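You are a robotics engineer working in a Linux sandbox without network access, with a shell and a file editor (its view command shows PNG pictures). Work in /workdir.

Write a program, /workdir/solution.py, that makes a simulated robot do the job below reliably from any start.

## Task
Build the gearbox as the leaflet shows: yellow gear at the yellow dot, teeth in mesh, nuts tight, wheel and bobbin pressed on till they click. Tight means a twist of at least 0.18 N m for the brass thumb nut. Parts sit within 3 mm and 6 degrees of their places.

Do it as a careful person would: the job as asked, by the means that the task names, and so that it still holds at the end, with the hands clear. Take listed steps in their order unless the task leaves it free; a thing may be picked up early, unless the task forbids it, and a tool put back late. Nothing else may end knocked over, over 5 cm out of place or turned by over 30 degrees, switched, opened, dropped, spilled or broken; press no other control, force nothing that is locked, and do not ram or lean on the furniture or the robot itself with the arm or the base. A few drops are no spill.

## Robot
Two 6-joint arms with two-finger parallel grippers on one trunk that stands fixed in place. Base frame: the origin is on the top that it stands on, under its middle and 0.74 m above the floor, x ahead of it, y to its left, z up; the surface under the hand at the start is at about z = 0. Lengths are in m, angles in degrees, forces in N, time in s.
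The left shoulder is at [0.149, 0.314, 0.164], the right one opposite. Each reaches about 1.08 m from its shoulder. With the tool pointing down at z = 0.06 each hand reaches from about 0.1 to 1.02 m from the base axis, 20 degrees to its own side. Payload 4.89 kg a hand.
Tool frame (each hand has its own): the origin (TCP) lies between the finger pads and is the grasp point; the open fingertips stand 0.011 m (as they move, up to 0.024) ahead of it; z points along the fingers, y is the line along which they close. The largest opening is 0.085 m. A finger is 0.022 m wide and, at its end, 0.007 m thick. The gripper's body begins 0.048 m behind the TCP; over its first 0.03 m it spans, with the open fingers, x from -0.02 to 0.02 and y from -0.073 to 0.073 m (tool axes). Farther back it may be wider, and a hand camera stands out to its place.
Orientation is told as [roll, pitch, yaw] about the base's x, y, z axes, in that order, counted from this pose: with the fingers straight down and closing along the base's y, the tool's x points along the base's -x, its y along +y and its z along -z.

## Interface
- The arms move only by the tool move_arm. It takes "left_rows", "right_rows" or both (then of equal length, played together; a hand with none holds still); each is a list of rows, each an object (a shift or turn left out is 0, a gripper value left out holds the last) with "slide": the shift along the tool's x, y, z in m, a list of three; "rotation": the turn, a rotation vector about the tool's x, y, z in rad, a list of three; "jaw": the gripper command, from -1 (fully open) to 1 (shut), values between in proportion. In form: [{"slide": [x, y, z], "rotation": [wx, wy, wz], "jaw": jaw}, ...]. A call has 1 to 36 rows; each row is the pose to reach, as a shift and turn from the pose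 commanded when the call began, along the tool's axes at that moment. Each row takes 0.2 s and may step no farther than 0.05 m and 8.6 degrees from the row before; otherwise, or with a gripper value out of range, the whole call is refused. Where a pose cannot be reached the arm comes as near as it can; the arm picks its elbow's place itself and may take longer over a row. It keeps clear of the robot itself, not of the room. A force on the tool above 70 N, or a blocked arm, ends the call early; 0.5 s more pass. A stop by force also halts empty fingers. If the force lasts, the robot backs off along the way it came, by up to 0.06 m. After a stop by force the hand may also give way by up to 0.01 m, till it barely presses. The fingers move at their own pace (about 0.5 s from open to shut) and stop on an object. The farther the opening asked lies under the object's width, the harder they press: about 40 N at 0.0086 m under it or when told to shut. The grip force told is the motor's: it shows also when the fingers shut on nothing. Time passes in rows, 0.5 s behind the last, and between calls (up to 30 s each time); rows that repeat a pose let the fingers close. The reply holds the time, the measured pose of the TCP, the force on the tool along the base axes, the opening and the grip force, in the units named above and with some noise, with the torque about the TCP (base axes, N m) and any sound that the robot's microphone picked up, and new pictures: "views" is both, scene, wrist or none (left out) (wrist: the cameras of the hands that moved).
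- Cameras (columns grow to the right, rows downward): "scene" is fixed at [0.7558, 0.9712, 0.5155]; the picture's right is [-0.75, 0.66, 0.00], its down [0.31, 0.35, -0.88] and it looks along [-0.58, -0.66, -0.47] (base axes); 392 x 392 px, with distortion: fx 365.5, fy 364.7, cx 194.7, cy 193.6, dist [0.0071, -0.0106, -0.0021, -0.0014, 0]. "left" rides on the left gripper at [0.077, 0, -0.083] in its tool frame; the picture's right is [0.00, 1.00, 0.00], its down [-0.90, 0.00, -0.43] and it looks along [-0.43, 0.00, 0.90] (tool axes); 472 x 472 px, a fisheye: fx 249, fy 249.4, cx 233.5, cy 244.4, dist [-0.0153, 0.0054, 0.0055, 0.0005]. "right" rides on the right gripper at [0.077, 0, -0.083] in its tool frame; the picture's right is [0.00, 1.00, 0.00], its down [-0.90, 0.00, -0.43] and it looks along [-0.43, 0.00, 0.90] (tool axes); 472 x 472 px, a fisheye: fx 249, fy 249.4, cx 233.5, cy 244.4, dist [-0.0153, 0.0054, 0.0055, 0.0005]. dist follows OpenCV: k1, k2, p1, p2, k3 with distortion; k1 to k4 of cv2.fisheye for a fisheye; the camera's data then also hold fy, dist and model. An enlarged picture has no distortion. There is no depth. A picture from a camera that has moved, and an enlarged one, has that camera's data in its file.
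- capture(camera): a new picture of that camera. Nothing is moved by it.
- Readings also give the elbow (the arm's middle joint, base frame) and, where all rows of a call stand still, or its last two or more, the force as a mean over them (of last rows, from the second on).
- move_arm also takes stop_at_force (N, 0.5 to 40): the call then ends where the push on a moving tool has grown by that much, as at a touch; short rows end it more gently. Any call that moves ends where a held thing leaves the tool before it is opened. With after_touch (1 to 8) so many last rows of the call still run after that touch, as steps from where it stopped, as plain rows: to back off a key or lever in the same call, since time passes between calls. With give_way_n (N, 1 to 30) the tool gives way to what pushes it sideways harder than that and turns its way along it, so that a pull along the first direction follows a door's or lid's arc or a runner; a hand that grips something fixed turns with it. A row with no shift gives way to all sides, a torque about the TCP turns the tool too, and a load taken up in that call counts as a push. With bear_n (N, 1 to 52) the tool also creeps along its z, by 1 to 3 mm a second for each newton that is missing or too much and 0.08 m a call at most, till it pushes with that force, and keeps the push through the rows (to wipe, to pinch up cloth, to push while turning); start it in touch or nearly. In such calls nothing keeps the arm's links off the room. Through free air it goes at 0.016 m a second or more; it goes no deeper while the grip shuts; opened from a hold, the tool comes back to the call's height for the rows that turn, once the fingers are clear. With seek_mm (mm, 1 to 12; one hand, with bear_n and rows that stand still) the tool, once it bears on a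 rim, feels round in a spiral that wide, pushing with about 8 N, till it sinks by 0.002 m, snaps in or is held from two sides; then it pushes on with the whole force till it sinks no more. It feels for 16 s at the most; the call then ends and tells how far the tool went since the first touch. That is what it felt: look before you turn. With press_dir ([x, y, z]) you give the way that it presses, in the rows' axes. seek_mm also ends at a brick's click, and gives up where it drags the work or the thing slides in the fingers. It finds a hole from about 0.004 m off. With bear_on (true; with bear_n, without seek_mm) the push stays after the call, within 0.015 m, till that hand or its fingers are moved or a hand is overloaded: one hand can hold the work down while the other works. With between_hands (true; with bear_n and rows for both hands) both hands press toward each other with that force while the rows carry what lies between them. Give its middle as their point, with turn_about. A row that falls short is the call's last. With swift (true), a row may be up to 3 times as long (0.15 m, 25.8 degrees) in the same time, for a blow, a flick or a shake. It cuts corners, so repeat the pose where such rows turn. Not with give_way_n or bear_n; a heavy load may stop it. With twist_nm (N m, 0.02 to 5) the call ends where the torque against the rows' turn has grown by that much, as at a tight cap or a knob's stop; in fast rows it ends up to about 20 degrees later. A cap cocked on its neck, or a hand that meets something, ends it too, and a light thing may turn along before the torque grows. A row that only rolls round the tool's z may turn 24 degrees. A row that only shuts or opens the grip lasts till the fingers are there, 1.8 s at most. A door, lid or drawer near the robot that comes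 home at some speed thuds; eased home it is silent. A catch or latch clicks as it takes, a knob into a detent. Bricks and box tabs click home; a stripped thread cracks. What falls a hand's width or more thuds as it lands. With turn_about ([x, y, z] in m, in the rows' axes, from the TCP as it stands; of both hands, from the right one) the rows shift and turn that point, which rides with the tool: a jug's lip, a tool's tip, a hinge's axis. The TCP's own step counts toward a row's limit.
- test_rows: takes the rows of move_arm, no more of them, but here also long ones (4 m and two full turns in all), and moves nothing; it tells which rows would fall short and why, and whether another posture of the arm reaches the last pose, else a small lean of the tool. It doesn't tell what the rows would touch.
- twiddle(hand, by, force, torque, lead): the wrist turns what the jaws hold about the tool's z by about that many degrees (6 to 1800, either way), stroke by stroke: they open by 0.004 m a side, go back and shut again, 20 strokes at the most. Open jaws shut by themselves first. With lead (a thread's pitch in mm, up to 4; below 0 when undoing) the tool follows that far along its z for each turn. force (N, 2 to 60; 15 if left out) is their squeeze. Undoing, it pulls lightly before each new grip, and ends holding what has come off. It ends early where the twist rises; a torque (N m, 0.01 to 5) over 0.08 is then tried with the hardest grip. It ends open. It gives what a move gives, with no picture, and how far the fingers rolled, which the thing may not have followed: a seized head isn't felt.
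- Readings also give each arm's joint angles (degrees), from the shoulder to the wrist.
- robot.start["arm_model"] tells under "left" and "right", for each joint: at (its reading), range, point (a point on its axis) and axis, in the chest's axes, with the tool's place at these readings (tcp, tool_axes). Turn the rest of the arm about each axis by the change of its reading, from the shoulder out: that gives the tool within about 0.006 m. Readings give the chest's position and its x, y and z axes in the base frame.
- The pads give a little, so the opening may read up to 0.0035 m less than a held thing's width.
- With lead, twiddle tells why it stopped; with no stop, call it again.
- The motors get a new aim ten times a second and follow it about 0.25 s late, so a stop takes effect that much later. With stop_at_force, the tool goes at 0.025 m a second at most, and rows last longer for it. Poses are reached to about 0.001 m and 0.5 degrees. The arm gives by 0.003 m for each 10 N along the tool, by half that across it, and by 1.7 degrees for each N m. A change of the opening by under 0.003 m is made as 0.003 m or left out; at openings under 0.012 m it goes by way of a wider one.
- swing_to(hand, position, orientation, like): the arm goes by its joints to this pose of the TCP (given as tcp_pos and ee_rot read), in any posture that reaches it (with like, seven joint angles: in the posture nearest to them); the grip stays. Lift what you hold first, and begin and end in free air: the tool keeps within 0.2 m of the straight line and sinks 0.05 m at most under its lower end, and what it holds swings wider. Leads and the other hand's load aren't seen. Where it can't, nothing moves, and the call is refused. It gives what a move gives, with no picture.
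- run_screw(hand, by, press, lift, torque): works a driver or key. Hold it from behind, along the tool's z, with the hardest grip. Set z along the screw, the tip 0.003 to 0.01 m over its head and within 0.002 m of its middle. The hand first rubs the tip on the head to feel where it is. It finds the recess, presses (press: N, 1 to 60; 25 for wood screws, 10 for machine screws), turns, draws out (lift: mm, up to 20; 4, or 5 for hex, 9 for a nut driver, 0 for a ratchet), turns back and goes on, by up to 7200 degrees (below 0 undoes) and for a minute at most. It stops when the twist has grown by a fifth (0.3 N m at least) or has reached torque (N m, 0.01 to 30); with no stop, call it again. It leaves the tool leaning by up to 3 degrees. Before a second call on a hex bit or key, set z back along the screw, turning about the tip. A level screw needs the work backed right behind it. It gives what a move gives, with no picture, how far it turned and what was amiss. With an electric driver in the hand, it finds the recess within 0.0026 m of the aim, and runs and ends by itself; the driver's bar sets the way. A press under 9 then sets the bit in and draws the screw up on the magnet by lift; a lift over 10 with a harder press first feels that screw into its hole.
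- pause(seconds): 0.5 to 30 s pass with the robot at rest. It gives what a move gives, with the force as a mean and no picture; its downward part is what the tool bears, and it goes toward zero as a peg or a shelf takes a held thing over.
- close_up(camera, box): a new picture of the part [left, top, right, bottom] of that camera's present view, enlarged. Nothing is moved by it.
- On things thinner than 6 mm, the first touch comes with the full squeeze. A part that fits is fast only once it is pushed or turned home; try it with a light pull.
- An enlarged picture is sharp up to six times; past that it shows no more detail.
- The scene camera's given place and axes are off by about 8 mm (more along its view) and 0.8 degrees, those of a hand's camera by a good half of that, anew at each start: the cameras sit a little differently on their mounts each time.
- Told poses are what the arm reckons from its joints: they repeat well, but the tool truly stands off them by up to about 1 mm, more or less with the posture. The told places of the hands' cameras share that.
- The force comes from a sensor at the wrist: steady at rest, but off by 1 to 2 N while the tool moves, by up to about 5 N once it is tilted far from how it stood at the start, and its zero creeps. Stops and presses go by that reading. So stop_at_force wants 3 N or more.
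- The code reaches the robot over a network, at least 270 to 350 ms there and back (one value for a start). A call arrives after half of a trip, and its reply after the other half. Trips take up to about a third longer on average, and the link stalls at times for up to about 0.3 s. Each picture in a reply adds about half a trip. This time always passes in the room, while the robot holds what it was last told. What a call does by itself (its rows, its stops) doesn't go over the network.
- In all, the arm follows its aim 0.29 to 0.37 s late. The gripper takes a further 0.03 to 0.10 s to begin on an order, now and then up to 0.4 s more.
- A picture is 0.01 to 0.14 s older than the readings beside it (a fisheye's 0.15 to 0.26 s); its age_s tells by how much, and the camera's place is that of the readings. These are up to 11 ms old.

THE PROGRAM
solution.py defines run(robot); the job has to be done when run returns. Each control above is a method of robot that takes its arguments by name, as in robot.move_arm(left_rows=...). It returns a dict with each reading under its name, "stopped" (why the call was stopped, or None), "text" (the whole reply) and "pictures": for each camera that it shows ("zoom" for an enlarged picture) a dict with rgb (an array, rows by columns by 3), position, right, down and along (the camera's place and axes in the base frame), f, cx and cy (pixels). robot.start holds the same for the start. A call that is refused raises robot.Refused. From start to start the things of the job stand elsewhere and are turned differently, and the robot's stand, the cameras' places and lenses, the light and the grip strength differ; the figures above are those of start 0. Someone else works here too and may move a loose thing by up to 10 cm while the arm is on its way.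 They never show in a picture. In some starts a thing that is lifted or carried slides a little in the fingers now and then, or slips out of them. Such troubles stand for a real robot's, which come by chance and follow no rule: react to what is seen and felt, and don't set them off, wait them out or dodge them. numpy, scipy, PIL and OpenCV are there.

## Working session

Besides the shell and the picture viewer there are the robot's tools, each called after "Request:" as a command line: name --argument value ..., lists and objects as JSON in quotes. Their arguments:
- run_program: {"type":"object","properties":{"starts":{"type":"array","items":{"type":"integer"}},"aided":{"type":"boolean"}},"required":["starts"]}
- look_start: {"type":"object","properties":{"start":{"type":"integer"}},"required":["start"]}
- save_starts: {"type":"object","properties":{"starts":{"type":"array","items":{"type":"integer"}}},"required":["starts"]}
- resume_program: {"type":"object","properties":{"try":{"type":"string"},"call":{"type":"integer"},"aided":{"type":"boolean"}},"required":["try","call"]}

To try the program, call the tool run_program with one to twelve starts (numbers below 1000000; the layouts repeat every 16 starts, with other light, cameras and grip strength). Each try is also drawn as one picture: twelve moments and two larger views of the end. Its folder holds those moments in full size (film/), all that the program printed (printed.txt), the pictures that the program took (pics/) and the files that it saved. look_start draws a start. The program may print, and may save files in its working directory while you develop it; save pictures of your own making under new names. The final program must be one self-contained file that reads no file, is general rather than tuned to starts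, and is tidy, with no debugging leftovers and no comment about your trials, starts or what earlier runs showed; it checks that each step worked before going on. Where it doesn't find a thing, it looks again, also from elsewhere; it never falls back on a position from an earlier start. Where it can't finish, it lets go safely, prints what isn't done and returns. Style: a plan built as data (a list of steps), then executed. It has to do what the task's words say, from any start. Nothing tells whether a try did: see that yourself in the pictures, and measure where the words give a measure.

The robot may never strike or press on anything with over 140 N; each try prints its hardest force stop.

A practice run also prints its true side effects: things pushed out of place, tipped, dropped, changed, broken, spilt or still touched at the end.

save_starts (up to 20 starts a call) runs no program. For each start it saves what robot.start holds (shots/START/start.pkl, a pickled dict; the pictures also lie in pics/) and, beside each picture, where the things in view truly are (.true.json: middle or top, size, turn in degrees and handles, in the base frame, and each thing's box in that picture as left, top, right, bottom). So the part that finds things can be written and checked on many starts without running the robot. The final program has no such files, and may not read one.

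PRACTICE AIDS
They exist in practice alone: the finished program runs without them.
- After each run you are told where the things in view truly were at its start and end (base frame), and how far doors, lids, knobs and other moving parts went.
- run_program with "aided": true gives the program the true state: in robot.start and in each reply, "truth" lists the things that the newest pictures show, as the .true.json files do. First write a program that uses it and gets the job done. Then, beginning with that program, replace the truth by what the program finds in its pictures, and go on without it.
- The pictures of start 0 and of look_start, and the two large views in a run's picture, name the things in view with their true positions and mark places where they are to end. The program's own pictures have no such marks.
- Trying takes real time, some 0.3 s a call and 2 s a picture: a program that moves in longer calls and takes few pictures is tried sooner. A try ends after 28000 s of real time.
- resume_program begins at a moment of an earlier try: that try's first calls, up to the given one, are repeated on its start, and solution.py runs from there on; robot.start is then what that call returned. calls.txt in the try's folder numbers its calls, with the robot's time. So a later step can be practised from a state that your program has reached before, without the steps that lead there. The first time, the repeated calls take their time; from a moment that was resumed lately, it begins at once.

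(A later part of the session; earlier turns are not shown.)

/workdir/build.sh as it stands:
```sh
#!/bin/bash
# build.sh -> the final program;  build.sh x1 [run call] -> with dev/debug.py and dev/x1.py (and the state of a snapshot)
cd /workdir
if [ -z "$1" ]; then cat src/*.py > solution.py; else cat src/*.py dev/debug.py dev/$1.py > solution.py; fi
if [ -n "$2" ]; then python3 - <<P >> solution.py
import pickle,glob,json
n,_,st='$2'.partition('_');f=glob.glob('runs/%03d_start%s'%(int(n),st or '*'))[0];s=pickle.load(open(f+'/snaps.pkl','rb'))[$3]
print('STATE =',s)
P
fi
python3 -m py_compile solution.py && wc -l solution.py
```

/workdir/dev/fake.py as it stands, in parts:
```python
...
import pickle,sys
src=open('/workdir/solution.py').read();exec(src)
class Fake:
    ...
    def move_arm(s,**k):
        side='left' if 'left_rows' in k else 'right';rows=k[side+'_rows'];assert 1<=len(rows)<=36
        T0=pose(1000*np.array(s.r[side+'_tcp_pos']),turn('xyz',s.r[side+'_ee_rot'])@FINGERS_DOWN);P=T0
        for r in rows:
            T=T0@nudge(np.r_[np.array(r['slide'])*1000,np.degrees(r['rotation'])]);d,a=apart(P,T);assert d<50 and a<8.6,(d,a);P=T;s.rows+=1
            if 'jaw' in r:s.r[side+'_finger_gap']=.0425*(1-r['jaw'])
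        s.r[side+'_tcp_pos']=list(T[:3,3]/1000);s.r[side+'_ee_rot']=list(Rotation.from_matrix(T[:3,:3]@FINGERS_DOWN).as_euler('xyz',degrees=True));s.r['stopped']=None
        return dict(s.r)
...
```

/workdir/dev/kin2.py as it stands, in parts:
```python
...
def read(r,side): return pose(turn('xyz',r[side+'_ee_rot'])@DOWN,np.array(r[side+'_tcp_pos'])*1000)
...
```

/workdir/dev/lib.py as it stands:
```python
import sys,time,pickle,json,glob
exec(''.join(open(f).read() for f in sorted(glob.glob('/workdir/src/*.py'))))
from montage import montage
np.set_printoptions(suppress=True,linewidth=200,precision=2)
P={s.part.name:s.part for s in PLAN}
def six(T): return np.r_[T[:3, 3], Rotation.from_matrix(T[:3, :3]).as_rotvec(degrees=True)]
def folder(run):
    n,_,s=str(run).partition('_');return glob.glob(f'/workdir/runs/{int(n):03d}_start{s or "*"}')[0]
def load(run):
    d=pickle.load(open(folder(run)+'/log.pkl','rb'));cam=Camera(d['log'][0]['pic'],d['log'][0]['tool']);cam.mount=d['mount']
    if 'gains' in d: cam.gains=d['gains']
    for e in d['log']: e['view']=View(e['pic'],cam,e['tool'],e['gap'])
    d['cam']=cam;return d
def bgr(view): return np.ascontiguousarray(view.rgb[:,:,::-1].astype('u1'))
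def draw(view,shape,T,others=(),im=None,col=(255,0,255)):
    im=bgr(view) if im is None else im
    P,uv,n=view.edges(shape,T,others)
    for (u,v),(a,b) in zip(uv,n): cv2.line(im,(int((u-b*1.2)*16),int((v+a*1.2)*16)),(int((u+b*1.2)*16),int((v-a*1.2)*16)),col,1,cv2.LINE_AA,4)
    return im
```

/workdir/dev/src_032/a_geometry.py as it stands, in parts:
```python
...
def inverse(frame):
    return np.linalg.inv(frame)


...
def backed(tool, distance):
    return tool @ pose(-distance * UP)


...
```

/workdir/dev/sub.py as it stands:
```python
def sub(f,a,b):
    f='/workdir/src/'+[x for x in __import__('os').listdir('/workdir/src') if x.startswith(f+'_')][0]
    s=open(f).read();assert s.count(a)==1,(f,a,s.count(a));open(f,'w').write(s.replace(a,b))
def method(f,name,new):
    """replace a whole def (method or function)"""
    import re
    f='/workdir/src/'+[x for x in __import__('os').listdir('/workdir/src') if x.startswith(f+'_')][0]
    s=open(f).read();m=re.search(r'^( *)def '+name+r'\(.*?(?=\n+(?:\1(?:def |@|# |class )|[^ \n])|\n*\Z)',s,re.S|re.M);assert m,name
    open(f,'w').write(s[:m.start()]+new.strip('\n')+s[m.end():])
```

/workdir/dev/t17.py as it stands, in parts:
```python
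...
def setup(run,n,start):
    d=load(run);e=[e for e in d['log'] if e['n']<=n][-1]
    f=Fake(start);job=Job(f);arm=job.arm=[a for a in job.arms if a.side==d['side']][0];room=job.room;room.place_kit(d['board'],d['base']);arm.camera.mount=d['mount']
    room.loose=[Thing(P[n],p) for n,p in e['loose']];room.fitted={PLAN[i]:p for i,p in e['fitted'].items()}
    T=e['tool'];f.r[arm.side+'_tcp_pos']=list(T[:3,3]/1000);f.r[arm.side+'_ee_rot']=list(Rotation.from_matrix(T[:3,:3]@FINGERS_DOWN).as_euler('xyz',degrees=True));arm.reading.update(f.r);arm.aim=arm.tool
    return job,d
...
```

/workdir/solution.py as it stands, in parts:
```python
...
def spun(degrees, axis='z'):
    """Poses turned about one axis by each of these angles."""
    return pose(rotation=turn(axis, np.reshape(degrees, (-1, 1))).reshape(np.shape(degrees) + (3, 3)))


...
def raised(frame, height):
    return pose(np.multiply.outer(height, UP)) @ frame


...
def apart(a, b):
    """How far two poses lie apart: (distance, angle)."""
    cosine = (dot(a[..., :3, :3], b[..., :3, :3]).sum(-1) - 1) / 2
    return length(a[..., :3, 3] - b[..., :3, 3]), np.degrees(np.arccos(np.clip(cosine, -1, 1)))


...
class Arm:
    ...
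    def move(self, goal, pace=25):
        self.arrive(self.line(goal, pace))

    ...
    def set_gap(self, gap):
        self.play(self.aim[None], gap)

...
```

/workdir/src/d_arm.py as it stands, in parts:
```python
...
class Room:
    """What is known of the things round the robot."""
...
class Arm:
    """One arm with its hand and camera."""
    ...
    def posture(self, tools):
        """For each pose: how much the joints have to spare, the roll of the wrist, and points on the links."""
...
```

```bash
cd /workdir && ./build.sh && awk 'length>120{print FILENAME": "FNR": "length": "$0}' src/*.py; python3 - <<'P'
import ast,re,collections
s=open('/workdir/solution.py').read();t=ast.parse(s)
names=collections.Counter(re.findall(r'[A-Za-z_]\w*',re.sub(r'""".*?"""|#.*?\n','\n',s,flags=re.S)))
defs=set()
for n in ast.walk(t):
    if isinstance(n,(ast.FunctionDef,ast.ClassDef)):defs.add(n.name)
    if isinstance(n,ast.Name) and isinstance(n.ctx,ast.Store):defs.add(n.id)
    if isinstance(n,ast.Attribute) and isinstance(n.ctx,ast.Store):defs.add(n.attr)
    if isinstance(n,ast.arg):defs.add(n.arg)
print('once:',[d for d in defs if names[d]<2])
for f in ast.walk(t):
    if isinstance(f,ast.FunctionDef):
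        st={n.id for n in ast.walk(f) if isinstance(n,ast.Name) and isinstance(n.ctx,ast.Store)}|{a.arg for a in f.args.args}
        ld={n.id for n in ast.walk(f) if isinstance(n,ast.Name) and isinstance(n.ctx,ast.Load)}
        if st-ld-{'_'}:print(f.name,st-ld-{'_'})
at={n.attr for n in ast.walk(t) if isinstance(n,ast.Attribute) and isinstance(n.ctx,ast.Store)}-{n.attr for n in ast.walk(t) if isinstance(n,ast.Attribute) and isinstance(n.ctx,ast.Load)}
print('attrs',at)
P
grep -n "#" solution.py | grep -v -- "-----" | cut -c1-170; grep -n "print\|open(" solution.py
```

```text
1756 solution.py
src/d_arm.py: 238: 121:             rows = [{'slide': list(step[:3, 3] / 1000), 'rotation': list(Rotation.from_matrix(step[:3, :3]).as_rotvec())}
once: ['run']
attrs set()
253:# A shape at a pose.
271:LEVELS = (0, BOARD_TOP, 18, 26, PLATE_TOP)  # table, board, floor of the rack, rest of the bar, plate
272:LEAFLET = Shape([block(350, 70, -80, 310, (0, 70))])  # the room in which it may stand, leaning back
275:# The gearbox's frame: the origin lies in the middle of the plate's top, the yellow dot toward -x.
339:# One step fits one part at x in the gearbox's frame. Its foot first meets the gearbox at the height
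340:# `mouth` and slides down to `rest`; the method of Job named in `finish` takes it on to `seat`.
359:TIGHT = 0.18  # N m
761:    # Readings
802:    # What the arm can do
856:    # Routes
904:    # Moves
934:        # The tool scatters round the commanded pose, so its readings on average tell where that is.
1001:    # Pictures
1045:    # A grey part shows as a patch shorter than so many cells; bright and dark ones count by these weights.
1183:# A grip is a pose of the tool in the part's frame.
1197:    # Fingers that close level do not have to lift or press the part to centre it.
1240:    HOVER = 12  # how far over its mouth a held part is measured
1241:    CLEAR = 122  # a height above all of the gearbox
1251:    # Finding things
1359:    # Handling parts
1375:        # The leaflet cannot stand where the part lies.
1512:    # Fitting parts
1670:    # Carrying out the plan
1711:                print(f'{step.label}: {trouble}')
1752:        print(f'Stopped: {trouble}')
1756:    print('Not done: ' + ', '.join(undone) if undone else 'The gearbox is built.')
```

```bash
cd /workdir && python3 - <<'P'
exec(open('/workdir/dev/sub.py').read())
sub('d','''            rows = [{'slide': list(step[:3, 3] / 1000), 'rotation': list(Rotation.from_matrix(step[:3, :3]).as_rotvec())}
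                    for step in steps]
''','''            turns = Rotation.from_matrix(steps[:, :3, :3]).as_rotvec()
            rows = [{'slide': list(step[:3, 3] / 1000), 'rotation': list(by)} for step, by in zip(steps, turns)]
''')
P
./build.sh && cp -r src dev/src_034 && tail -16 solution.py && python3 - <<'P'
exec(open('/workdir/dev/t17.py').read().rsplit('if __name__',1)[0])
job,d=setup('30_101',130,8);a=job.arm;g=raised(a.aim,20)@spun(10);a.move(g);print(apart(a.tool,g));a.set_gap(30);print(a.gap)
P
```

```text
1756 solution.py
        self.arm.feel(raised(self.arm.aim, -self.arm.aim[2, 3]), 5)
        self.arm.load = None


def run(robot):
    job = Job(robot)
    try:
        job.prepare()
        for step in PLAN:
            job.carry_out(step)
    except Trouble as trouble:
        print(f'Stopped: {trouble}')
    finally:
        job.leave()
    undone = [step.label for step in PLAN if step not in job.done]
    print('Not done: ' + ', '.join(undone) if undone else 'The gearbox is built.')
(np.float64(1.1368683772161603e-13), np.float64(0.0))
30.000000000000007
```

Request:
run_program --starts '[113,114,115,116,117,118,119,120,121,122,123,124]' --aided false

```text
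start 113: the program ran to its end; ended at 1109 s after 374 calls; force stops 0; side effects: none; picture: runs/034_start113/film.png
truly, at the start (base frame, m): steel axle middle [0.552, 0.417, 0.048], turned -135.0 degrees; steel axle middle [0.52, 0.385, 0.048], turned -135.0 degrees; steel axle middle [0.488, 0.354, 0.048], turned -135.0 degrees; small yellow gear middle [0.428, 0.4, 0.044], turned -135.0 degrees; blue double gear middle [0.231, 0.055, 0.027], turned -140.0 degrees; white spacer middle [0.083, 0.261, 0.006], turned 25.0 degrees; white spacer middle [0.442, 0.578, 0.006], turned 36.0 degrees; large red gear middle [0.085, 0.066, 0.038], turned 36.0 degrees; teal bridge bar middle [0.357, 0.223, 0.03], turned -135.0 degrees; brass thumb nut middle [0.349, 0.534, 0.008], turned -128.0 degrees; brass thumb nut middle [0.123, 0.228, 0.022], turned -12.0 degrees; black hand wheel middle [0.488, 0.46, 0.023], turned -135.0 degrees; green bobbin middle [0.166, 0.025, 0.029], turned -135.0 degrees; gearbox leaflet middle [0.464, 0.059, 0.133], turned -134.0 degrees; gearbox kit board middle [0.308, 0.272, 0.015], turned -135.0 degrees; gearbox base middle [0.283, 0.297, 0.052], turned -135.0 degrees
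truly, at the end (base frame, m): steel axle middle [0.256, 0.27, 0.048], turned -149.0 degrees; steel axle middle [0.288, 0.302, 0.048], turned -135.0 degrees; small yellow gear middle [0.32, 0.334, 0.06], turned -135.0 degrees; blue double gear middle [0.288, 0.302, 0.043], turned -63.0 degrees; white spacer middle [0.256, 0.27, 0.036], turned 155.0 degrees; white spacer middle [0.288, 0.302, 0.062], turned -26.0 degrees; large red gear middle [0.256, 0.27, 0.066], turned 26.0 degrees; teal bridge bar middle [0.283, 0.297, 0.073], turned -135.0 degrees; brass thumb nut middle [0.354, 0.367, 0.085], turned -99.0 degrees; brass thumb nut middle [0.212, 0.226, 0.085], turned -86.0 degrees; black hand wheel middle [0.32, 0.334, 0.088], turned -166.0 degrees; green bobbin middle [0.256, 0.27, 0.094], turned -135.0 degrees; gearbox base middle [0.283, 0.297, 0.052], turned -135.0 degrees; gearbox kit board middle [0.308, 0.272, 0.015], turned -135.0 degrees
The gearbox is built.

start 114: the program ran to its end; ended at 1128 s after 383 calls; force stops 0; side effects: none; picture: runs/034_start114/film.png
truly, at the start (base frame, m): steel axle middle [0.149, -0.014, 0.048], turned -45.0 degrees; steel axle middle [0.18, -0.046, 0.048], turned -45.0 degrees; steel axle middle [0.212, -0.078, 0.048], turned -45.0 degrees; small yellow gear middle [0.166, -0.138, 0.044], turned -45.0 degrees; blue double gear middle [0.482, -0.318, 0.027], turned -18.0 degrees; white spacer middle [0.318, -0.45, 0.006], turned 69.0 degrees; white spacer middle [0.029, -0.145, 0.02], turned -171.0 degrees; large red gear middle [0.498, -0.518, 0.031], turned 58.0 degrees; teal bridge bar middle [0.343, -0.209, 0.03], turned -45.0 degrees; brass thumb nut middle [0.074, -0.209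, 0.012], turned -165.0 degrees; brass thumb nut middle [0.363, -0.407, 0.022], turned -50.0 degrees; black hand wheel middle [0.106, -0.078, 0.023], turned -45.0 degrees; green bobbin middle [0.541, -0.399, 0.029], turned -45.0 degrees; gearbox leaflet middle [0.468, -0.071, 0.133], turned -41.0 degrees; gearbox kit board middle [0.293, -0.258, 0.015], turned -45.0 degrees; gearbox base middle [0.269, -0.283, 0.052], turned -45.0 degrees
truly, at the end (base frame, m): steel axle middle [0.295, -0.309, 0.048], turned -102.0 degrees; steel axle middle [0.264, -0.277, 0.048], turned -90.0 degrees; steel axle middle [0.232, -0.246, 0.048], turned -104.0 degrees; small yellow gear middle [0.232, -0.246, 0.06], turned -81.0 degrees; blue double gear middle [0.263, -0.277, 0.043], turned -9.0 degrees; white spacer middle [0.295, -0.309, 0.036], turned 159.0 degrees; large red gear middle [0.295, -0.309, 0.066], turned 99.0 degrees; teal bridge bar middle [0.269, -0.282, 0.073], turned -45.0 degrees; brass thumb nut middle [0.34, -0.354, 0.085], turned 80.0 degrees; brass thumb nut middle [0.199, -0.212, 0.085], turned -43.0 degrees; black hand wheel middle [0.232, -0.246, 0.088], turned -75.0 degrees; green bobbin middle [0.295, -0.309, 0.094], turned -45.0 degrees; gearbox base middle [0.269, -0.283, 0.052], turned -45.0 degrees
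The gearbox is built.

start 115: the program ran to its end; ended at 1151 s after 386 calls; force stops 0; side effects: none; picture: runs/034_start115/film.png
truly, at the start (base frame, m): steel axle middle [0.148, -0.014, 0.048], turned -45.0 degrees; steel axle middle [0.18, -0.046, 0.048], turned -45.0 degrees; steel axle middle [0.212, -0.078, 0.048], turned -45.0 degrees; small yellow gear middle [0.166, -0.138, 0.044], turned -45.0 degrees; blue double gear middle [0.463, -0.35, 0.027], turned -45.0 degrees; white spacer middle [0.289, -0.476, 0.006], turned 52.0 degrees; white spacer middle [0.063, -0.161, 0.02], turned -148.0 degrees; large red gear middle [0.426, -0.469, 0.038], turned -108.0 degrees; teal bridge bar middle [0.343, -0.209, 0.03], turned -45.0 degrees; brass thumb nut middle [0.115, -0.203, 0.022], turned 82.0 degrees; brass thumb nut middle [0.32, -0.455, 0.012], turned -107.0 degrees; black hand wheel middle [0.106, -0.078, 0.023], turned -45.0 degrees; green bobbin middle [0.541, -0.399, 0.029], turned -45.0 degrees; gearbox leaflet middle [0.535, -0.118, 0.133], turned -43.0 degrees
truly, at the end (base frame, m): steel axle middle [0.264, -0.278, 0.048], turned -90.0 degrees; steel axle middle [0.232, -0.246, 0.048], turned -121.0 degrees; small yellow gear middle [0.232, -0.246, 0.06], turned -81.0 degrees; blue double gear middle [0.264, -0.278, 0.043], turned -45.0 degrees; white spacer middle [0.295, -0.31, 0.036], turned 98.0 degrees; large red gear middle [0.295, -0.31, 0.066], turned -81.0 degrees; teal bridge bar middle [0.269, -0.283, 0.073], turned -45.0 degrees; brass thumb nut middle [0.198, -0.212, 0.085], turned -10.0 degrees; brass thumb nut middle [0.339, -0.354, 0.085], turned -171.0 degrees; black hand wheel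 middle [0.232, -0.246, 0.088], turned -75.0 degrees; green bobbin middle [0.295, -0.31, 0.094], turned -45.0 degrees; gearbox base middle [0.269, -0.283, 0.052], turned -45.0 degrees
spacer on the blue gear: the white spacer is no longer where it was seen
The gearbox is built.

start 116: the program ran to its end; ended at 1127 s after 367 calls; force stops 0; side effects: none; picture: runs/034_start116/film.png
truly, at the start (base frame, m): steel axle middle [0.148, -0.014, 0.048], turned -45.0 degrees; steel axle middle [0.18, -0.046, 0.048], turned -45.0 degrees; steel axle middle [0.212, -0.078, 0.048], turned -45.0 degrees; small yellow gear middle [0.166, -0.138, 0.044], turned -45.0 degrees; blue double gear middle [0.488, -0.324, 0.027], turned -150.0 degrees; white spacer middle [0.297, -0.486, 0.006], turned -137.0 degrees; large red gear middle [0.468, -0.454, 0.038], turned -45.0 degrees; teal bridge bar middle [0.343, -0.209, 0.03], turned -45.0 degrees; brass thumb nut middle [0.037, -0.188, 0.012], turned -38.0 degrees; brass thumb nut middle [0.355, -0.454, 0.022], turned 20.0 degrees; black hand wheel middle [0.106, -0.078, 0.023], turned -45.0 degrees; green bobbin middle [0.541, -0.399, 0.029], turned -45.0 degrees; gearbox leaflet middle [0.487, -0.088, 0.133], turned -46.0 degrees; gearbox base middle [0.269, -0.283, 0.052], turned -45.0 degrees; gearbox kit board middle [0.293, -0.258, 0.015], turned -45.0 degrees
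truly, at the end (base frame, m): steel axle middle [0.263, -0.278, 0.048], turned -89.0 degrees; steel axle middle [0.231, -0.246, 0.048], turned 1.0 degrees; small yellow gear middle [0.232, -0.247, 0.06], turned -77.0 degrees; blue double gear middle [0.264, -0.278, 0.043], turned -153.0 degrees; white spacer middle [0.296, -0.309, 0.036], turned -107.0 degrees; large red gear middle [0.295, -0.309, 0.066], turned -27.0 degrees; teal bridge bar middle [0.269, -0.284, 0.073], turned -45.0 degrees; brass thumb nut middle [0.34, -0.354, 0.085], turned 73.0 degrees; brass thumb nut middle [0.198, -0.213, 0.085], turned 28.0 degrees; black hand wheel middle [0.232, -0.247, 0.088], turned -75.0 degrees; green bobbin middle [0.295, -0.309, 0.094], turned -44.0 degrees; gearbox base middle [0.269, -0.283, 0.052], turned -45.0 degrees
The gearbox is built.

start 117: the program ran to its end; ended at 1077 s after 365 calls; force stops 0; side effects: none; picture: runs/034_start117/film.png
truly, at the start (base frame, m): steel axle middle [0.148, -0.014, 0.048], turned -45.0 degrees; steel axle middle [0.18, -0.046, 0.048], turned -45.0 degrees; steel axle middle [0.212, -0.078, 0.048], turned -45.0 degrees; small yellow gear middle [0.166, -0.138, 0.044], turned -45.0 degrees; blue double gear middle [0.463, -0.35, 0.027], turned -45.0 degrees; white spacer middle [0.322, -0.503, 0.006], turned 64.0 degrees; white spacer middle [0.043, -0.176, 0.006], turned -77.0 degrees; large red gear middle [0.468, -0.454, 0.038], turned -45.0 degrees; teal bridge bar middle [0.343, -0.209, 0.03], turned -45.0 degrees; brass thumb nut middle [0.1, -0.192, 0.022], turned -35.0 degrees; brass thumb nut middle [0.387, -0.448, 0.022], turned 73.0 degrees; black hand wheel middle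 [0.106, -0.078, 0.023], turned -45.0 degrees; green bobbin middle [0.541, -0.399, 0.029], turned -45.0 degrees; gearbox leaflet middle [0.437, -0.025, 0.133], turned -47.0 degrees; gearbox kit board middle [0.293, -0.258, 0.015], turned -45.0 degrees; gearbox base middle [0.269, -0.283, 0.052], turned -45.0 degrees
truly, at the end (base frame, m): steel axle middle [0.295, -0.309, 0.048], turned -106.0 degrees; steel axle middle [0.264, -0.277, 0.048], turned -90.0 degrees; steel axle middle [0.232, -0.245, 0.048], turned -120.0 degrees; small yellow gear middle [0.232, -0.245, 0.06], turned -81.0 degrees; blue double gear middle [0.264, -0.277, 0.043], turned -45.0 degrees; white spacer middle [0.296, -0.309, 0.036], turned -158.0 degrees; white spacer middle [0.264, -0.277, 0.062], turned -167.0 degrees; large red gear middle [0.295, -0.309, 0.066], turned -27.0 degrees; teal bridge bar middle [0.269, -0.283, 0.073], turned -45.0 degrees; brass thumb nut middle [0.198, -0.212, 0.085], turned -71.0 degrees; brass thumb nut middle [0.339, -0.353, 0.085], turned 71.0 degrees; black hand wheel middle [0.232, -0.245, 0.088], turned -75.0 degrees; green bobbin middle [0.295, -0.309, 0.094], turned -45.0 degrees; gearbox base middle [0.269, -0.283, 0.052], turned -45.0 degrees
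spacer on the far axle: the white spacer is no longer where it was seen
The gearbox is built.

start 118: the program ran to its end; ended at 1059 s after 345 calls; force stops 0; side effects: none; picture: runs/034_start118/film.png
truly, at the start (base frame, m): steel axle middle [0.148, -0.014, 0.048], turned -45.0 degrees; steel axle middle [0.18, -0.046, 0.048], turned -45.0 degrees; steel axle middle [0.212, -0.078, 0.048], turned -45.0 degrees; small yellow gear middle [0.166, -0.138, 0.044], turned -45.0 degrees; blue double gear middle [0.463, -0.35, 0.027], turned -45.0 degrees; white spacer middle [0.331, -0.516, 0.006], turned 173.0 degrees; white spacer middle [0.061, -0.163, 0.02], turned -1.0 degrees; large red gear middle [0.468, -0.454, 0.038], turned -45.0 degrees; teal bridge bar middle [0.343, -0.209, 0.03], turned -45.0 degrees; brass thumb nut middle [0.107, -0.207, 0.022], turned 13.0 degrees; brass thumb nut middle [0.38, -0.476, 0.022], turned 106.0 degrees; black hand wheel middle [0.106, -0.078, 0.023], turned -45.0 degrees; green bobbin middle [0.541, -0.399, 0.029], turned -45.0 degrees; gearbox leaflet middle [0.451, -0.068, 0.133], turned -43.0 degrees; gearbox kit board middle [0.293, -0.258, 0.015], turned -45.0 degrees; gearbox base middle [0.269, -0.283, 0.052], turned -45.0 degrees
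truly, at the end (base frame, m): steel axle middle [0.296, -0.309, 0.048], turned -105.0 degrees; steel axle middle [0.264, -0.278, 0.048], turned -89.0 degrees; steel axle middle [0.232, -0.246, 0.048], turned -75.0 degrees; small yellow gear middle [0.232, -0.246, 0.06], turned -81.0 degrees; blue double gear middle [0.264, -0.277, 0.043], turned -45.0 degrees; white spacer middle [0.296, -0.309, 0.036], turned -143.0 degrees; white spacer middle [0.264, -0.278, 0.062], turned -91.0 degrees; large red gear middle [0.296, -0.31, 0.066], turned -27.0 degrees; teal bridge bar middle [0.269, -0.283, 0.073], turned -45.0 degrees; brass thumb nut middle [0.199, -0.212, 0.085], turned -40.0 degrees; brass thumb nut middle [0.34, -0.354, 0.085], turned 105.0 degrees; black hand wheel middle [0.232, -0.246, 0.088], turned -75.0 degrees; green bobbin middle [0.296, -0.31, 0.094], turned -46.0 degrees; gearbox base middle [0.27, -0.283, 0.052], turned -45.0 degrees
The gearbox is built.

start 119: the program ran to its end; ended at 1767 s after 471 calls; force stops 0; side effects: none; picture: runs/034_start119/film.png
truly, at the start (base frame, m): steel axle middle [0.148, -0.014, 0.048], turned -45.0 degrees; steel axle middle [0.18, -0.046, 0.048], turned -45.0 degrees; steel axle middle [0.212, -0.078, 0.048], turned -45.0 degrees; small yellow gear middle [0.166, -0.138, 0.044], turned -45.0 degrees; blue double gear middle [0.463, -0.35, 0.027], turned -45.0 degrees; white spacer middle [0.381, -0.416, 0.02], turned -9.0 degrees; white spacer middle [0.042, -0.132, 0.02], turned -157.0 degrees; large red gear middle [0.44, -0.475, 0.038], turned -145.0 degrees; teal bridge bar middle [0.343, -0.209, 0.03], turned -45.0 degrees; brass thumb nut middle [0.07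, -0.189, 0.022], turned 70.0 degrees; brass thumb nut middle [0.382, -0.517, 0.012], turned -163.0 degrees; black hand wheel middle [0.106, -0.078, 0.023], turned -45.0 degrees; green bobbin middle [0.541, -0.399, 0.029], turned -45.0 degrees; gearbox leaflet middle [0.394, 0.001, 0.133], turned -36.0 degrees; gearbox kit board middle [0.294, -0.258, 0.015], turned -45.0 degrees; gearbox base middle [0.269, -0.283, 0.052], turned -45.0 degrees
truly, at the end (base frame, m): steel axle middle [0.295, -0.309, 0.048], turned -105.0 degrees; steel axle middle [0.263, -0.277, 0.048], turned -90.0 degrees; steel axle middle [0.232, -0.245, 0.048], turned 0.0 degrees; small yellow gear middle [0.232, -0.245, 0.06], turned -82.0 degrees; blue double gear middle [0.264, -0.277, 0.043], turned -45.0 degrees; white spacer middle [0.296, -0.309, 0.036], turned 7.0 degrees; large red gear middle [0.296, -0.31, 0.066], turned -81.0 degrees; teal bridge bar middle [0.269, -0.283, 0.073], turned -45.0 degrees; brass thumb nut middle [0.198, -0.212, 0.085], turned 24.0 degrees; brass thumb nut middle [0.339, -0.353, 0.085], turned -61.0 degrees; black hand wheel middle [0.232, -0.245, 0.088], turned -75.0 degrees; green bobbin middle [0.296, -0.31, 0.094], turned -45.0 degrees; gearbox base middle [0.269, -0.283, 0.052], turned -45.0 degrees
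red gear in mesh on the far axle: the large red gear slipped out of the fingers
The gearbox is built.

start 120: the program ran to its end; ended at 664 s after 292 calls; force stops 0; side effects: gear nut1 is still touched; picture: runs/034_start120/film.png
truly, at the start (base frame, m): steel axle middle [0.148, -0.014, 0.048], turned -45.0 degrees; steel axle middle [0.18, -0.046, 0.048], turned -45.0 degrees; steel axle middle [0.212, -0.078, 0.048], turned -45.0 degrees; small yellow gear middle [0.166, -0.138, 0.044], turned -45.0 degrees; blue double gear middle [0.463, -0.35, 0.027], turned -45.0 degrees; white spacer middle [0.289, -0.476, 0.006], turned -92.0 degrees; white spacer middle [0.091, -0.134, 0.02], turned 96.0 degrees; large red gear middle [0.468, -0.454, 0.038], turned -45.0 degrees; teal bridge bar middle [0.343, -0.209, 0.03], turned -45.0 degrees; brass thumb nut middle [0.111, -0.214, 0.022], turned 131.0 degrees; brass thumb nut middle [0.398, -0.498, 0.022], turned 27.0 degrees; black hand wheel middle [0.106, -0.078, 0.023], turned -45.0 degrees; green bobbin middle [0.541, -0.399, 0.029], turned -45.0 degrees; gearbox leaflet middle [0.431, -0.064, 0.133], turned -46.0 degrees; gearbox kit board middle [0.293, -0.258, 0.015], turned -45.0 degrees; gearbox base middle [0.269, -0.283, 0.052], turned -45.0 degrees
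truly, at the end (base frame, m): steel axle middle [0.295, -0.309, 0.048], turned -101.0 degrees; steel axle middle [0.263, -0.277, 0.048], turned -90.0 degrees; steel axle middle [0.231, -0.245, 0.048], turned -120.0 degrees; small yellow gear middle [0.231, -0.245, 0.06], turned -81.0 degrees; blue double gear middle [0.264, -0.277, 0.043], turned -45.0 degrees; white spacer middle [0.295, -0.309, 0.036], turned -61.0 degrees; white spacer middle [0.263, -0.277, 0.062], turned 66.0 degrees; large red gear middle [0.295, -0.309, 0.066], turned -27.0 degrees; teal bridge bar middle [0.269, -0.282, 0.073], turned -45.0 degrees; brass thumb nut middle [0.152, -0.482, 0.015], turned 9.0 degrees; brass thumb nut middle [0.398, -0.498, 0.022], turned 27.0 degrees; black hand wheel middle [0.106, -0.078, 0.023], turned -45.0 degrees; green bobbin middle [0.541, -0.399, 0.029], turned -45.0 degrees; gearbox base middle [0.269, -0.282, 0.052], turned -45.0 degrees; gearbox kit board middle [0.294, -0.258, 0.015], turned -45.0 degrees
nut tight at the yellow dot: the brass thumb nut slipped out of the fingers
nut tight at the yellow dot: a move did not arrive (it fell short)
nut tight at the yellow dot: a move did not arrive (it fell short)
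nut tight at the yellow dot: a move did not arrive (it fell short)
nut tight at the yellow dot: a move did not arrive (it fell short)
nut tight at the yellow dot: a move did not arrive (it fell short)
nut tight at the yellow dot: a move did not arrive (it fell short)
nut tight at the yellow dot: a move did not arrive (it fell short)
Stopped: gave up after 8 tries
Not done: nut tight at the yellow dot, far nut tight, bobbin clicked onto the red gear, hand wheel clicked onto the yellow gear

start 121: the program ran to its end; ended at 1018 s after 333 calls; force stops 0; side effects: none; picture: runs/034_start121/film.png
truly, at the start (base frame, m): steel axle middle [0.552, 0.417, 0.048], turned -135.0 degrees; steel axle middle [0.52, 0.385, 0.048], turned -135.0 degrees; steel axle middle [0.488, 0.354, 0.048], turned -135.0 degrees; small yellow gear middle [0.428, 0.4, 0.044], turned -135.0 degrees; blue double gear middle [0.216, 0.103, 0.027], turned -135.0 degrees; white spacer middle [0.1, 0.262, 0.006], turned -169.0 degrees; white spacer middle [0.431, 0.582, 0.006], turned -78.0 degrees; large red gear middle [0.112, 0.098, 0.038], turned -135.0 degrees; teal bridge bar middle [0.357, 0.223, 0.03], turned -135.0 degrees; brass thumb nut middle [0.397, 0.435, 0.022], turned 91.0 degrees; brass thumb nut middle [0.057, 0.194, 0.01], turned -103.0 degrees; black hand wheel middle [0.488, 0.46, 0.023], turned -135.0 degrees; green bobbin middle [0.166, 0.025, 0.029], turned -135.0 degrees; gearbox leaflet middle [0.421, 0.029, 0.133], turned -138.0 degrees; gearbox kit board middle [0.308, 0.272, 0.015], turned -135.0 degrees; gearbox base middle [0.283, 0.297, 0.052], turned -135.0 degrees
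truly, at the end (base frame, m): steel axle middle [0.256, 0.27, 0.048], turned -150.0 degrees; steel axle middle [0.288, 0.302, 0.048], turned -135.0 degrees; small yellow gear middle [0.32, 0.334, 0.06], turned -173.0 degrees; blue double gear middle [0.288, 0.302, 0.043], turned -134.0 degrees; white spacer middle [0.256, 0.27, 0.036], turned 147.0 degrees; white spacer middle [0.288, 0.302, 0.062], turned -124.0 degrees; large red gear middle [0.256, 0.27, 0.066], turned -81.0 degrees; teal bridge bar middle [0.283, 0.297, 0.073], turned -135.0 degrees; brass thumb nut middle [0.354, 0.367, 0.085], turned 57.0 degrees; brass thumb nut middle [0.212, 0.226, 0.085], turned -4.0 degrees; black hand wheel middle [0.32, 0.334, 0.088], turned -165.0 degrees; green bobbin middle [0.256, 0.27, 0.094], turned -135.0 degrees; gearbox base middle [0.283, 0.296, 0.052], turned -135.0 degrees; gearbox kit board middle [0.308, 0.272, 0.015], turned -135.0 degrees
The gearbox is built.

start 122: the program ran to its end; ended at 1193 s after 393 calls; force stops 0; side effects: none; picture: runs/034_start122/film.png
truly, at the start (base frame, m): steel axle middle [0.148, -0.014, 0.048], turned -45.0 degrees; steel axle middle [0.18, -0.046, 0.048], turned -45.0 degrees; steel axle middle [0.212, -0.078, 0.048], turned -45.0 degrees; small yellow gear middle [0.166, -0.138, 0.044], turned -45.0 degrees; blue double gear middle [0.463, -0.35, 0.027], turned -45.0 degrees; white spacer middle [0.4, -0.385, 0.02], turned -45.0 degrees; white spacer middle [0.059, -0.156, 0.02], turned 128.0 degrees; large red gear middle [0.515, -0.512, 0.03], turned -39.0 degrees; teal bridge bar middle [0.343, -0.209, 0.03], turned -45.0 degrees; brass thumb nut middle [0.05, -0.238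, 0.008], turned 133.0 degrees; brass thumb nut middle [0.369, -0.461, 0.022], turned -25.0 degrees; black hand wheel middle [0.106, -0.078, 0.023], turned -45.0 degrees; green bobbin middle [0.541, -0.399, 0.029], turned -45.0 degrees; gearbox leaflet middle [0.57, -0.151, 0.133], turned -55.0 degrees
truly, at the end (base frame, m): steel axle middle [0.296, -0.311, 0.048], turned -90.0 degrees; steel axle middle [0.263, -0.279, 0.048], turned -75.0 degrees; small yellow gear middle [0.232, -0.247, 0.06], turned -81.0 degrees; blue double gear middle [0.263, -0.279, 0.043], turned -47.0 degrees; white spacer middle [0.296, -0.311, 0.036], turned -28.0 degrees; large red gear middle [0.296, -0.311, 0.066], turned -26.0 degrees; teal bridge bar middle [0.269, -0.285, 0.073], turned -45.0 degrees; brass thumb nut middle [0.34, -0.355, 0.085], turned -99.0 degrees; brass thumb nut middle [0.198, -0.214, 0.085], turned -12.0 degrees; black hand wheel middle [0.232, -0.247, 0.088], turned -75.0 degrees; green bobbin middle [0.296, -0.311, 0.094], turned -46.0 degrees; gearbox base middle [0.269, -0.284, 0.052], turned -45.0 degrees
far nut tight: the brass thumb nut is no longer where it was seen
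The gearbox is built.

start 123: the program ran to its end; ended at 1013 s after 329 calls; force stops 0; side effects: none; picture: runs/034_start123/film.png
truly, at the start (base frame, m): steel axle middle [0.148, -0.014, 0.048], turned -45.0 degrees; steel axle middle [0.18, -0.046, 0.048], turned -45.0 degrees; steel axle middle [0.212, -0.078, 0.048], turned -45.0 degrees; small yellow gear middle [0.166, -0.138, 0.044], turned -45.0 degrees; blue double gear middle [0.463, -0.35, 0.027], turned -45.0 degrees; white spacer middle [0.289, -0.484, 0.006], turned 105.0 degrees; white spacer middle [0.025, -0.135, 0.02], turned -75.0 degrees; large red gear middle [0.52, -0.512, 0.03], turned -43.0 degrees; teal bridge bar middle [0.343, -0.209, 0.03], turned -45.0 degrees; brass thumb nut middle [0.093, -0.158, 0.022], turned -36.0 degrees; brass thumb nut middle [0.325, -0.441, 0.022], turned -100.0 degrees; black hand wheel middle [0.106, -0.078, 0.023], turned -45.0 degrees; green bobbin middle [0.541, -0.399, 0.029], turned -45.0 degrees; gearbox leaflet middle [0.479, -0.06, 0.133], turned -42.0 degrees; gearbox kit board middle [0.293, -0.258, 0.015], turned -45.0 degrees; gearbox base middle [0.269, -0.283, 0.052], turned -45.0 degrees
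truly, at the end (base frame, m): steel axle middle [0.296, -0.309, 0.048], turned -103.0 degrees; steel axle middle [0.264, -0.277, 0.048], turned -91.0 degrees; steel axle middle [0.232, -0.245, 0.048], turned 0.0 degrees; small yellow gear middle [0.232, -0.245, 0.06], turned -79.0 degrees; blue double gear middle [0.264, -0.277, 0.043], turned -46.0 degrees; white spacer middle [0.295, -0.309, 0.036], turned 150.0 degrees; white spacer middle [0.264, -0.277, 0.062], turned -137.0 degrees; large red gear middle [0.295, -0.309, 0.066], turned -45.0 degrees; teal bridge bar middle [0.269, -0.282, 0.073], turned -45.0 degrees; brass thumb nut middle [0.34, -0.353, 0.085], turned -124.0 degrees; brass thumb nut middle [0.199, -0.212, 0.085], turned -96.0 degrees; black hand wheel middle [0.232, -0.245, 0.088], turned -75.0 degrees; green bobbin middle [0.295, -0.309, 0.094], turned -45.0 degrees; gearbox base middle [0.269, -0.283, 0.052], turned -45.0 degrees
The gearbox is built.

start 124: the program ran to its end; ended at 1015 s after 334 calls; force stops 0; side effects: none; picture: runs/034_start124/film.png
truly, at the start (base frame, m): steel axle middle [0.148, -0.014, 0.048], turned -45.0 degrees; steel axle middle [0.18, -0.046, 0.048], turned -45.0 degrees; steel axle middle [0.212, -0.078, 0.048], turned -45.0 degrees; small yellow gear middle [0.166, -0.138, 0.044], turned -45.0 degrees; blue double gear middle [0.463, -0.35, 0.027], turned -45.0 degrees; white spacer middle [0.368, -0.515, 0.006], turned 38.0 degrees; white spacer middle [0.058, -0.126, 0.02], turned -45.0 degrees; large red gear middle [0.511, -0.519, 0.03], turned 23.0 degrees; teal bridge bar middle [0.343, -0.209, 0.03], turned -45.0 degrees; brass thumb nut middle [0.101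, -0.17, 0.022], turned 26.0 degrees; brass thumb nut middle [0.381, -0.457, 0.022], turned -166.0 degrees; black hand wheel middle [0.106, -0.078, 0.023], turned -45.0 degrees; green bobbin middle [0.541, -0.399, 0.029], turned -45.0 degrees; gearbox leaflet middle [0.497, -0.083, 0.133], turned -43.0 degrees; gearbox kit board middle [0.293, -0.258, 0.015], turned -45.0 degrees; gearbox base middle [0.269, -0.283, 0.052], turned -45.0 degrees
truly, at the end (base frame, m): steel axle middle [0.295, -0.31, 0.048], turned -106.0 degrees; steel axle middle [0.264, -0.278, 0.048], turned -102.0 degrees; steel axle middle [0.232, -0.246, 0.048], turned -60.0 degrees; small yellow gear middle [0.232, -0.246, 0.06], turned -82.0 degrees; blue double gear middle [0.264, -0.278, 0.043], turned -45.0 degrees; white spacer middle [0.296, -0.31, 0.036], turned 128.0 degrees; large red gear middle [0.296, -0.31, 0.066], turned 26.0 degrees; teal bridge bar middle [0.269, -0.284, 0.073], turned -45.0 degrees; brass thumb nut middle [0.198, -0.212, 0.085], turned -36.0 degrees; brass thumb nut middle [0.339, -0.354, 0.085], turned 179.0 degrees; black hand wheel middle [0.232, -0.246, 0.088], turned -75.0 degrees; green bobbin middle [0.296, -0.31, 0.094], turned -45.0 degrees; gearbox base middle [0.269, -0.283, 0.052], turned -45.0 degrees
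blue gear on the middle axle: the blue double gear slipped out of the fingers
The gearbox is built.
```

```bash
cd /workdir && ls runs/034_start120 && ls runs/034_start120/pics | tail -5 && tail -42 runs/034_start120/calls.txt | cut -c1-260
```

```text
calls.txt
film
film.png
pics
printed.txt
solution.py
300_zoom.png
303_zoom.json
303_zoom.png
308_zoom.json
308_zoom.png
251 584.4 s close_up
252 593.2 s move_arm
253 593.5 s capture
254 595.9 s move_arm
255 596.2 s capture
256 598.7 s move_arm
257 599.0 s capture
258 601.4 s move_arm
259 601.7 s capture
260 604.2 s move_arm
261 604.5 s capture
262 611.7 s move_arm
263 612.0 s close_up
264 617.2 s move_arm
265 618.6 s move_arm
266 618.9 s close_up
267 625.5 s move_arm
268 630.6 s move_arm
269 633.2 s move_arm
270 633.5 s close_up
271 636.6 s move_arm
272 638.0 s move_arm
273 639.7 s move_arm
274 640.9 s move_arm
275 642.3 s move_arm
276 643.4 s move_arm
277 644.8 s move_arm
278 646.0 s move_arm
279 647.3 s move_arm
280 648.5 s move_arm
281 649.9 s move_arm
282 651.0 s move_arm
283 652.4 s move_arm
284 653.5 s move_arm
285 654.9 s move_arm
286 656.1 s move_arm
287 657.4 s move_arm
288 658.6 s move_arm
289 660.0 s move_arm
290 661.1 s move_arm
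291 662.5 s move_arm
292 663.6 s move_arm
```

View /workdir/runs/034_start120/film.png

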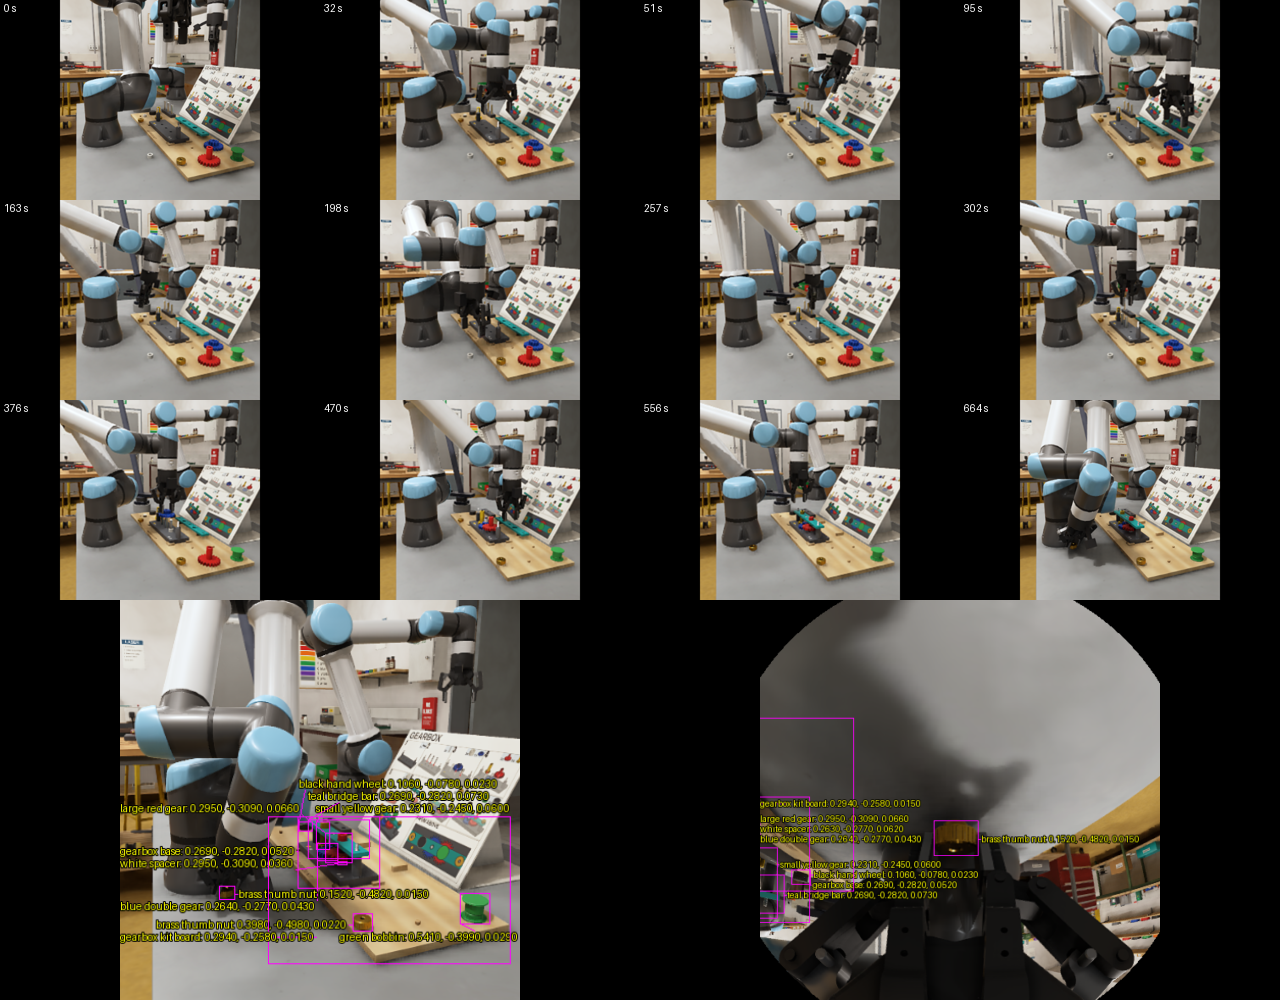

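```bash
cd /workdir && cat > dev/x10.py <<'P'
def run(robot):
    class Stand:
        def __getattr__(s, k): return getattr(robot, k)
    t = Stand(); t.start = dict(robot.start); t.start['pictures'] = {side: robot.capture(camera=side)['pictures'][side] for side in ('left', 'right')}
    room = Room(); arm = Arm(t, 'right', room); T = arm.tool
    print('foot', arm.foot, 'tool', np.round(T, 3).tolist(), 'joints', robot.start['right_joint angles'], 'gap', arm.gap)
    print('spare', arm.posture(raised(T, np.array([0, 5, 10, 20, 40, 80, 120.])))[0])
    def rows(poses):
        steps = inverse(T) @ poses
        return [{'slide': list(s[:3, 3] / 1000), 'rotation': list(Rotation.from_matrix(s[:3, :3]).as_rotvec())} for s in steps]
    for name, poses in (('up', raised(T, np.array([4, 10, 20, 40, 80, 120.]))), ('back', np.array([backed(T, d) for d in (10, 20, 40, 80.)]))):
        print(name, robot.test_rows(right_rows=rows(poses))['text'][:600])
    r = robot.move_arm(right_rows=rows(raised(T, np.array([4, 14, 24, 24.]))))
    print(r['text'][:700])
P
./build.sh x10
```

```text
1865 solution.py
```

Request:
resume_program --try "034_start120" --call 272

```text
start 120: the program ran to its end; ended at 641 s after 5 calls; force stops 0; side effects: gear nut1 is still touched; picture: runs/035_start120/film.png
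truly, at the start (base frame, m): steel axle middle [0.148, -0.014, 0.048], turned -45.0 degrees; steel axle middle [0.18, -0.046, 0.048], turned -45.0 degrees; steel axle middle [0.212, -0.078, 0.048], turned -45.0 degrees; small yellow gear middle [0.166, -0.138, 0.044], turned -45.0 degrees; blue double gear middle [0.463, -0.35, 0.027], turned -45.0 degrees; white spacer middle [0.289, -0.476, 0.006], turned -92.0 degrees; white spacer middle [0.091, -0.134, 0.02], turned 96.0 degrees; large red gear middle [0.468, -0.454, 0.038], turned -45.0 degrees; teal bridge bar middle [0.343, -0.209, 0.03], turned -45.0 degrees; brass thumb nut middle [0.111, -0.214, 0.022], turned 131.0 degrees; brass thumb nut middle [0.398, -0.498, 0.022], turned 27.0 degrees; black hand wheel middle [0.106, -0.078, 0.023], turned -45.0 degrees; green bobbin middle [0.541, -0.399, 0.029], turned -45.0 degrees; gearbox leaflet middle [0.431, -0.064, 0.133], turned -46.0 degrees; gearbox kit board middle [0.293, -0.258, 0.015], turned -45.0 degrees; gearbox base middle [0.269, -0.283, 0.052], turned -45.0 degrees
truly, at the end (base frame, m): small yellow gear middle [0.231, -0.245, 0.06], turned -81.0 degrees; blue double gear middle [0.264, -0.277, 0.043], turned -45.0 degrees; white spacer middle [0.295, -0.309, 0.036], turned -61.0 degrees; white spacer middle [0.263, -0.277, 0.062], turned 66.0 degrees; large red gear middle [0.295, -0.309, 0.066], turned -27.0 degrees; teal bridge bar middle [0.269, -0.282, 0.073], turned -45.0 degrees; brass thumb nut middle [0.152, -0.481, 0.014], turned 10.0 degrees; brass thumb nut middle [0.398, -0.498, 0.022], turned 27.0 degrees; black hand wheel middle [0.106, -0.078, 0.023], turned -45.0 degrees; green bobbin middle [0.541, -0.399, 0.029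], turned -45.0 degrees; gearbox base middle [0.269, -0.282, 0.052], turned -45.0 degrees; gearbox kit board middle [0.294, -0.258, 0.015], turned -45.0 degrees
foot [  60.  -420.2  163.9] tool [[0.709, -0.502, -0.496, 155.8], [-0.411, -0.865, 0.288, -482.9], [-0.574, 0.0, -0.819, 28.3], [0.0, 0.0, 0.0, 1.0]] joints [-63.5, -18.5, 0.0, 156.2, 107.4, 108.4, 151.6] gap 25.2
spare [  2.2   0.3  -1.4  -4.   -6.  -16.6 -25.3]
up right hand would fall short: row 3, 4, 5, 6 (row 3: the arm would meet the robot's body; short by 0.013 m and 0.0 degrees; another posture of the arm reaches the last pose)
back every row is in reach
time: 640.9
left_tcp_pos: [0.4003, 0.5498, 0.3501]
left_ee_rot: [-0.1, -0.1, 89.8]
left_force: [0.6, -0.3, 0.5]
left_wrist_torque: [0.03, 0.11, 0.02]
left_finger_gap: 0.0853
left_finger_force: 0.0
left_joint angles: [-42.4, -21.0, 0.0, 106.4, 85.5, 90.1, 47.5]
left_elbow: [-0.0481, 0.3121, 0.5609]
right_tcp_pos: [0.1557, -0.4828, 0.0345]
right_ee_rot: [0.0, -35.0, 149.9]
right_force: [-0.6, 1.9, -0.6]
right_wrist_torque: [-0.22, -0.07, 0.12]
right_finger_gap: 0.0252
right_finger_force: 39.8
right_joint angles: [-63.5, -20.0, 0.0, 155.6, 105.3, 108.4, 151.6]
right_elbow: [0.0009, -0.2871, 0.563]
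right hand out of reach, approached as far as the arm can: row 2 (row 2: the arm would meet the ro
```

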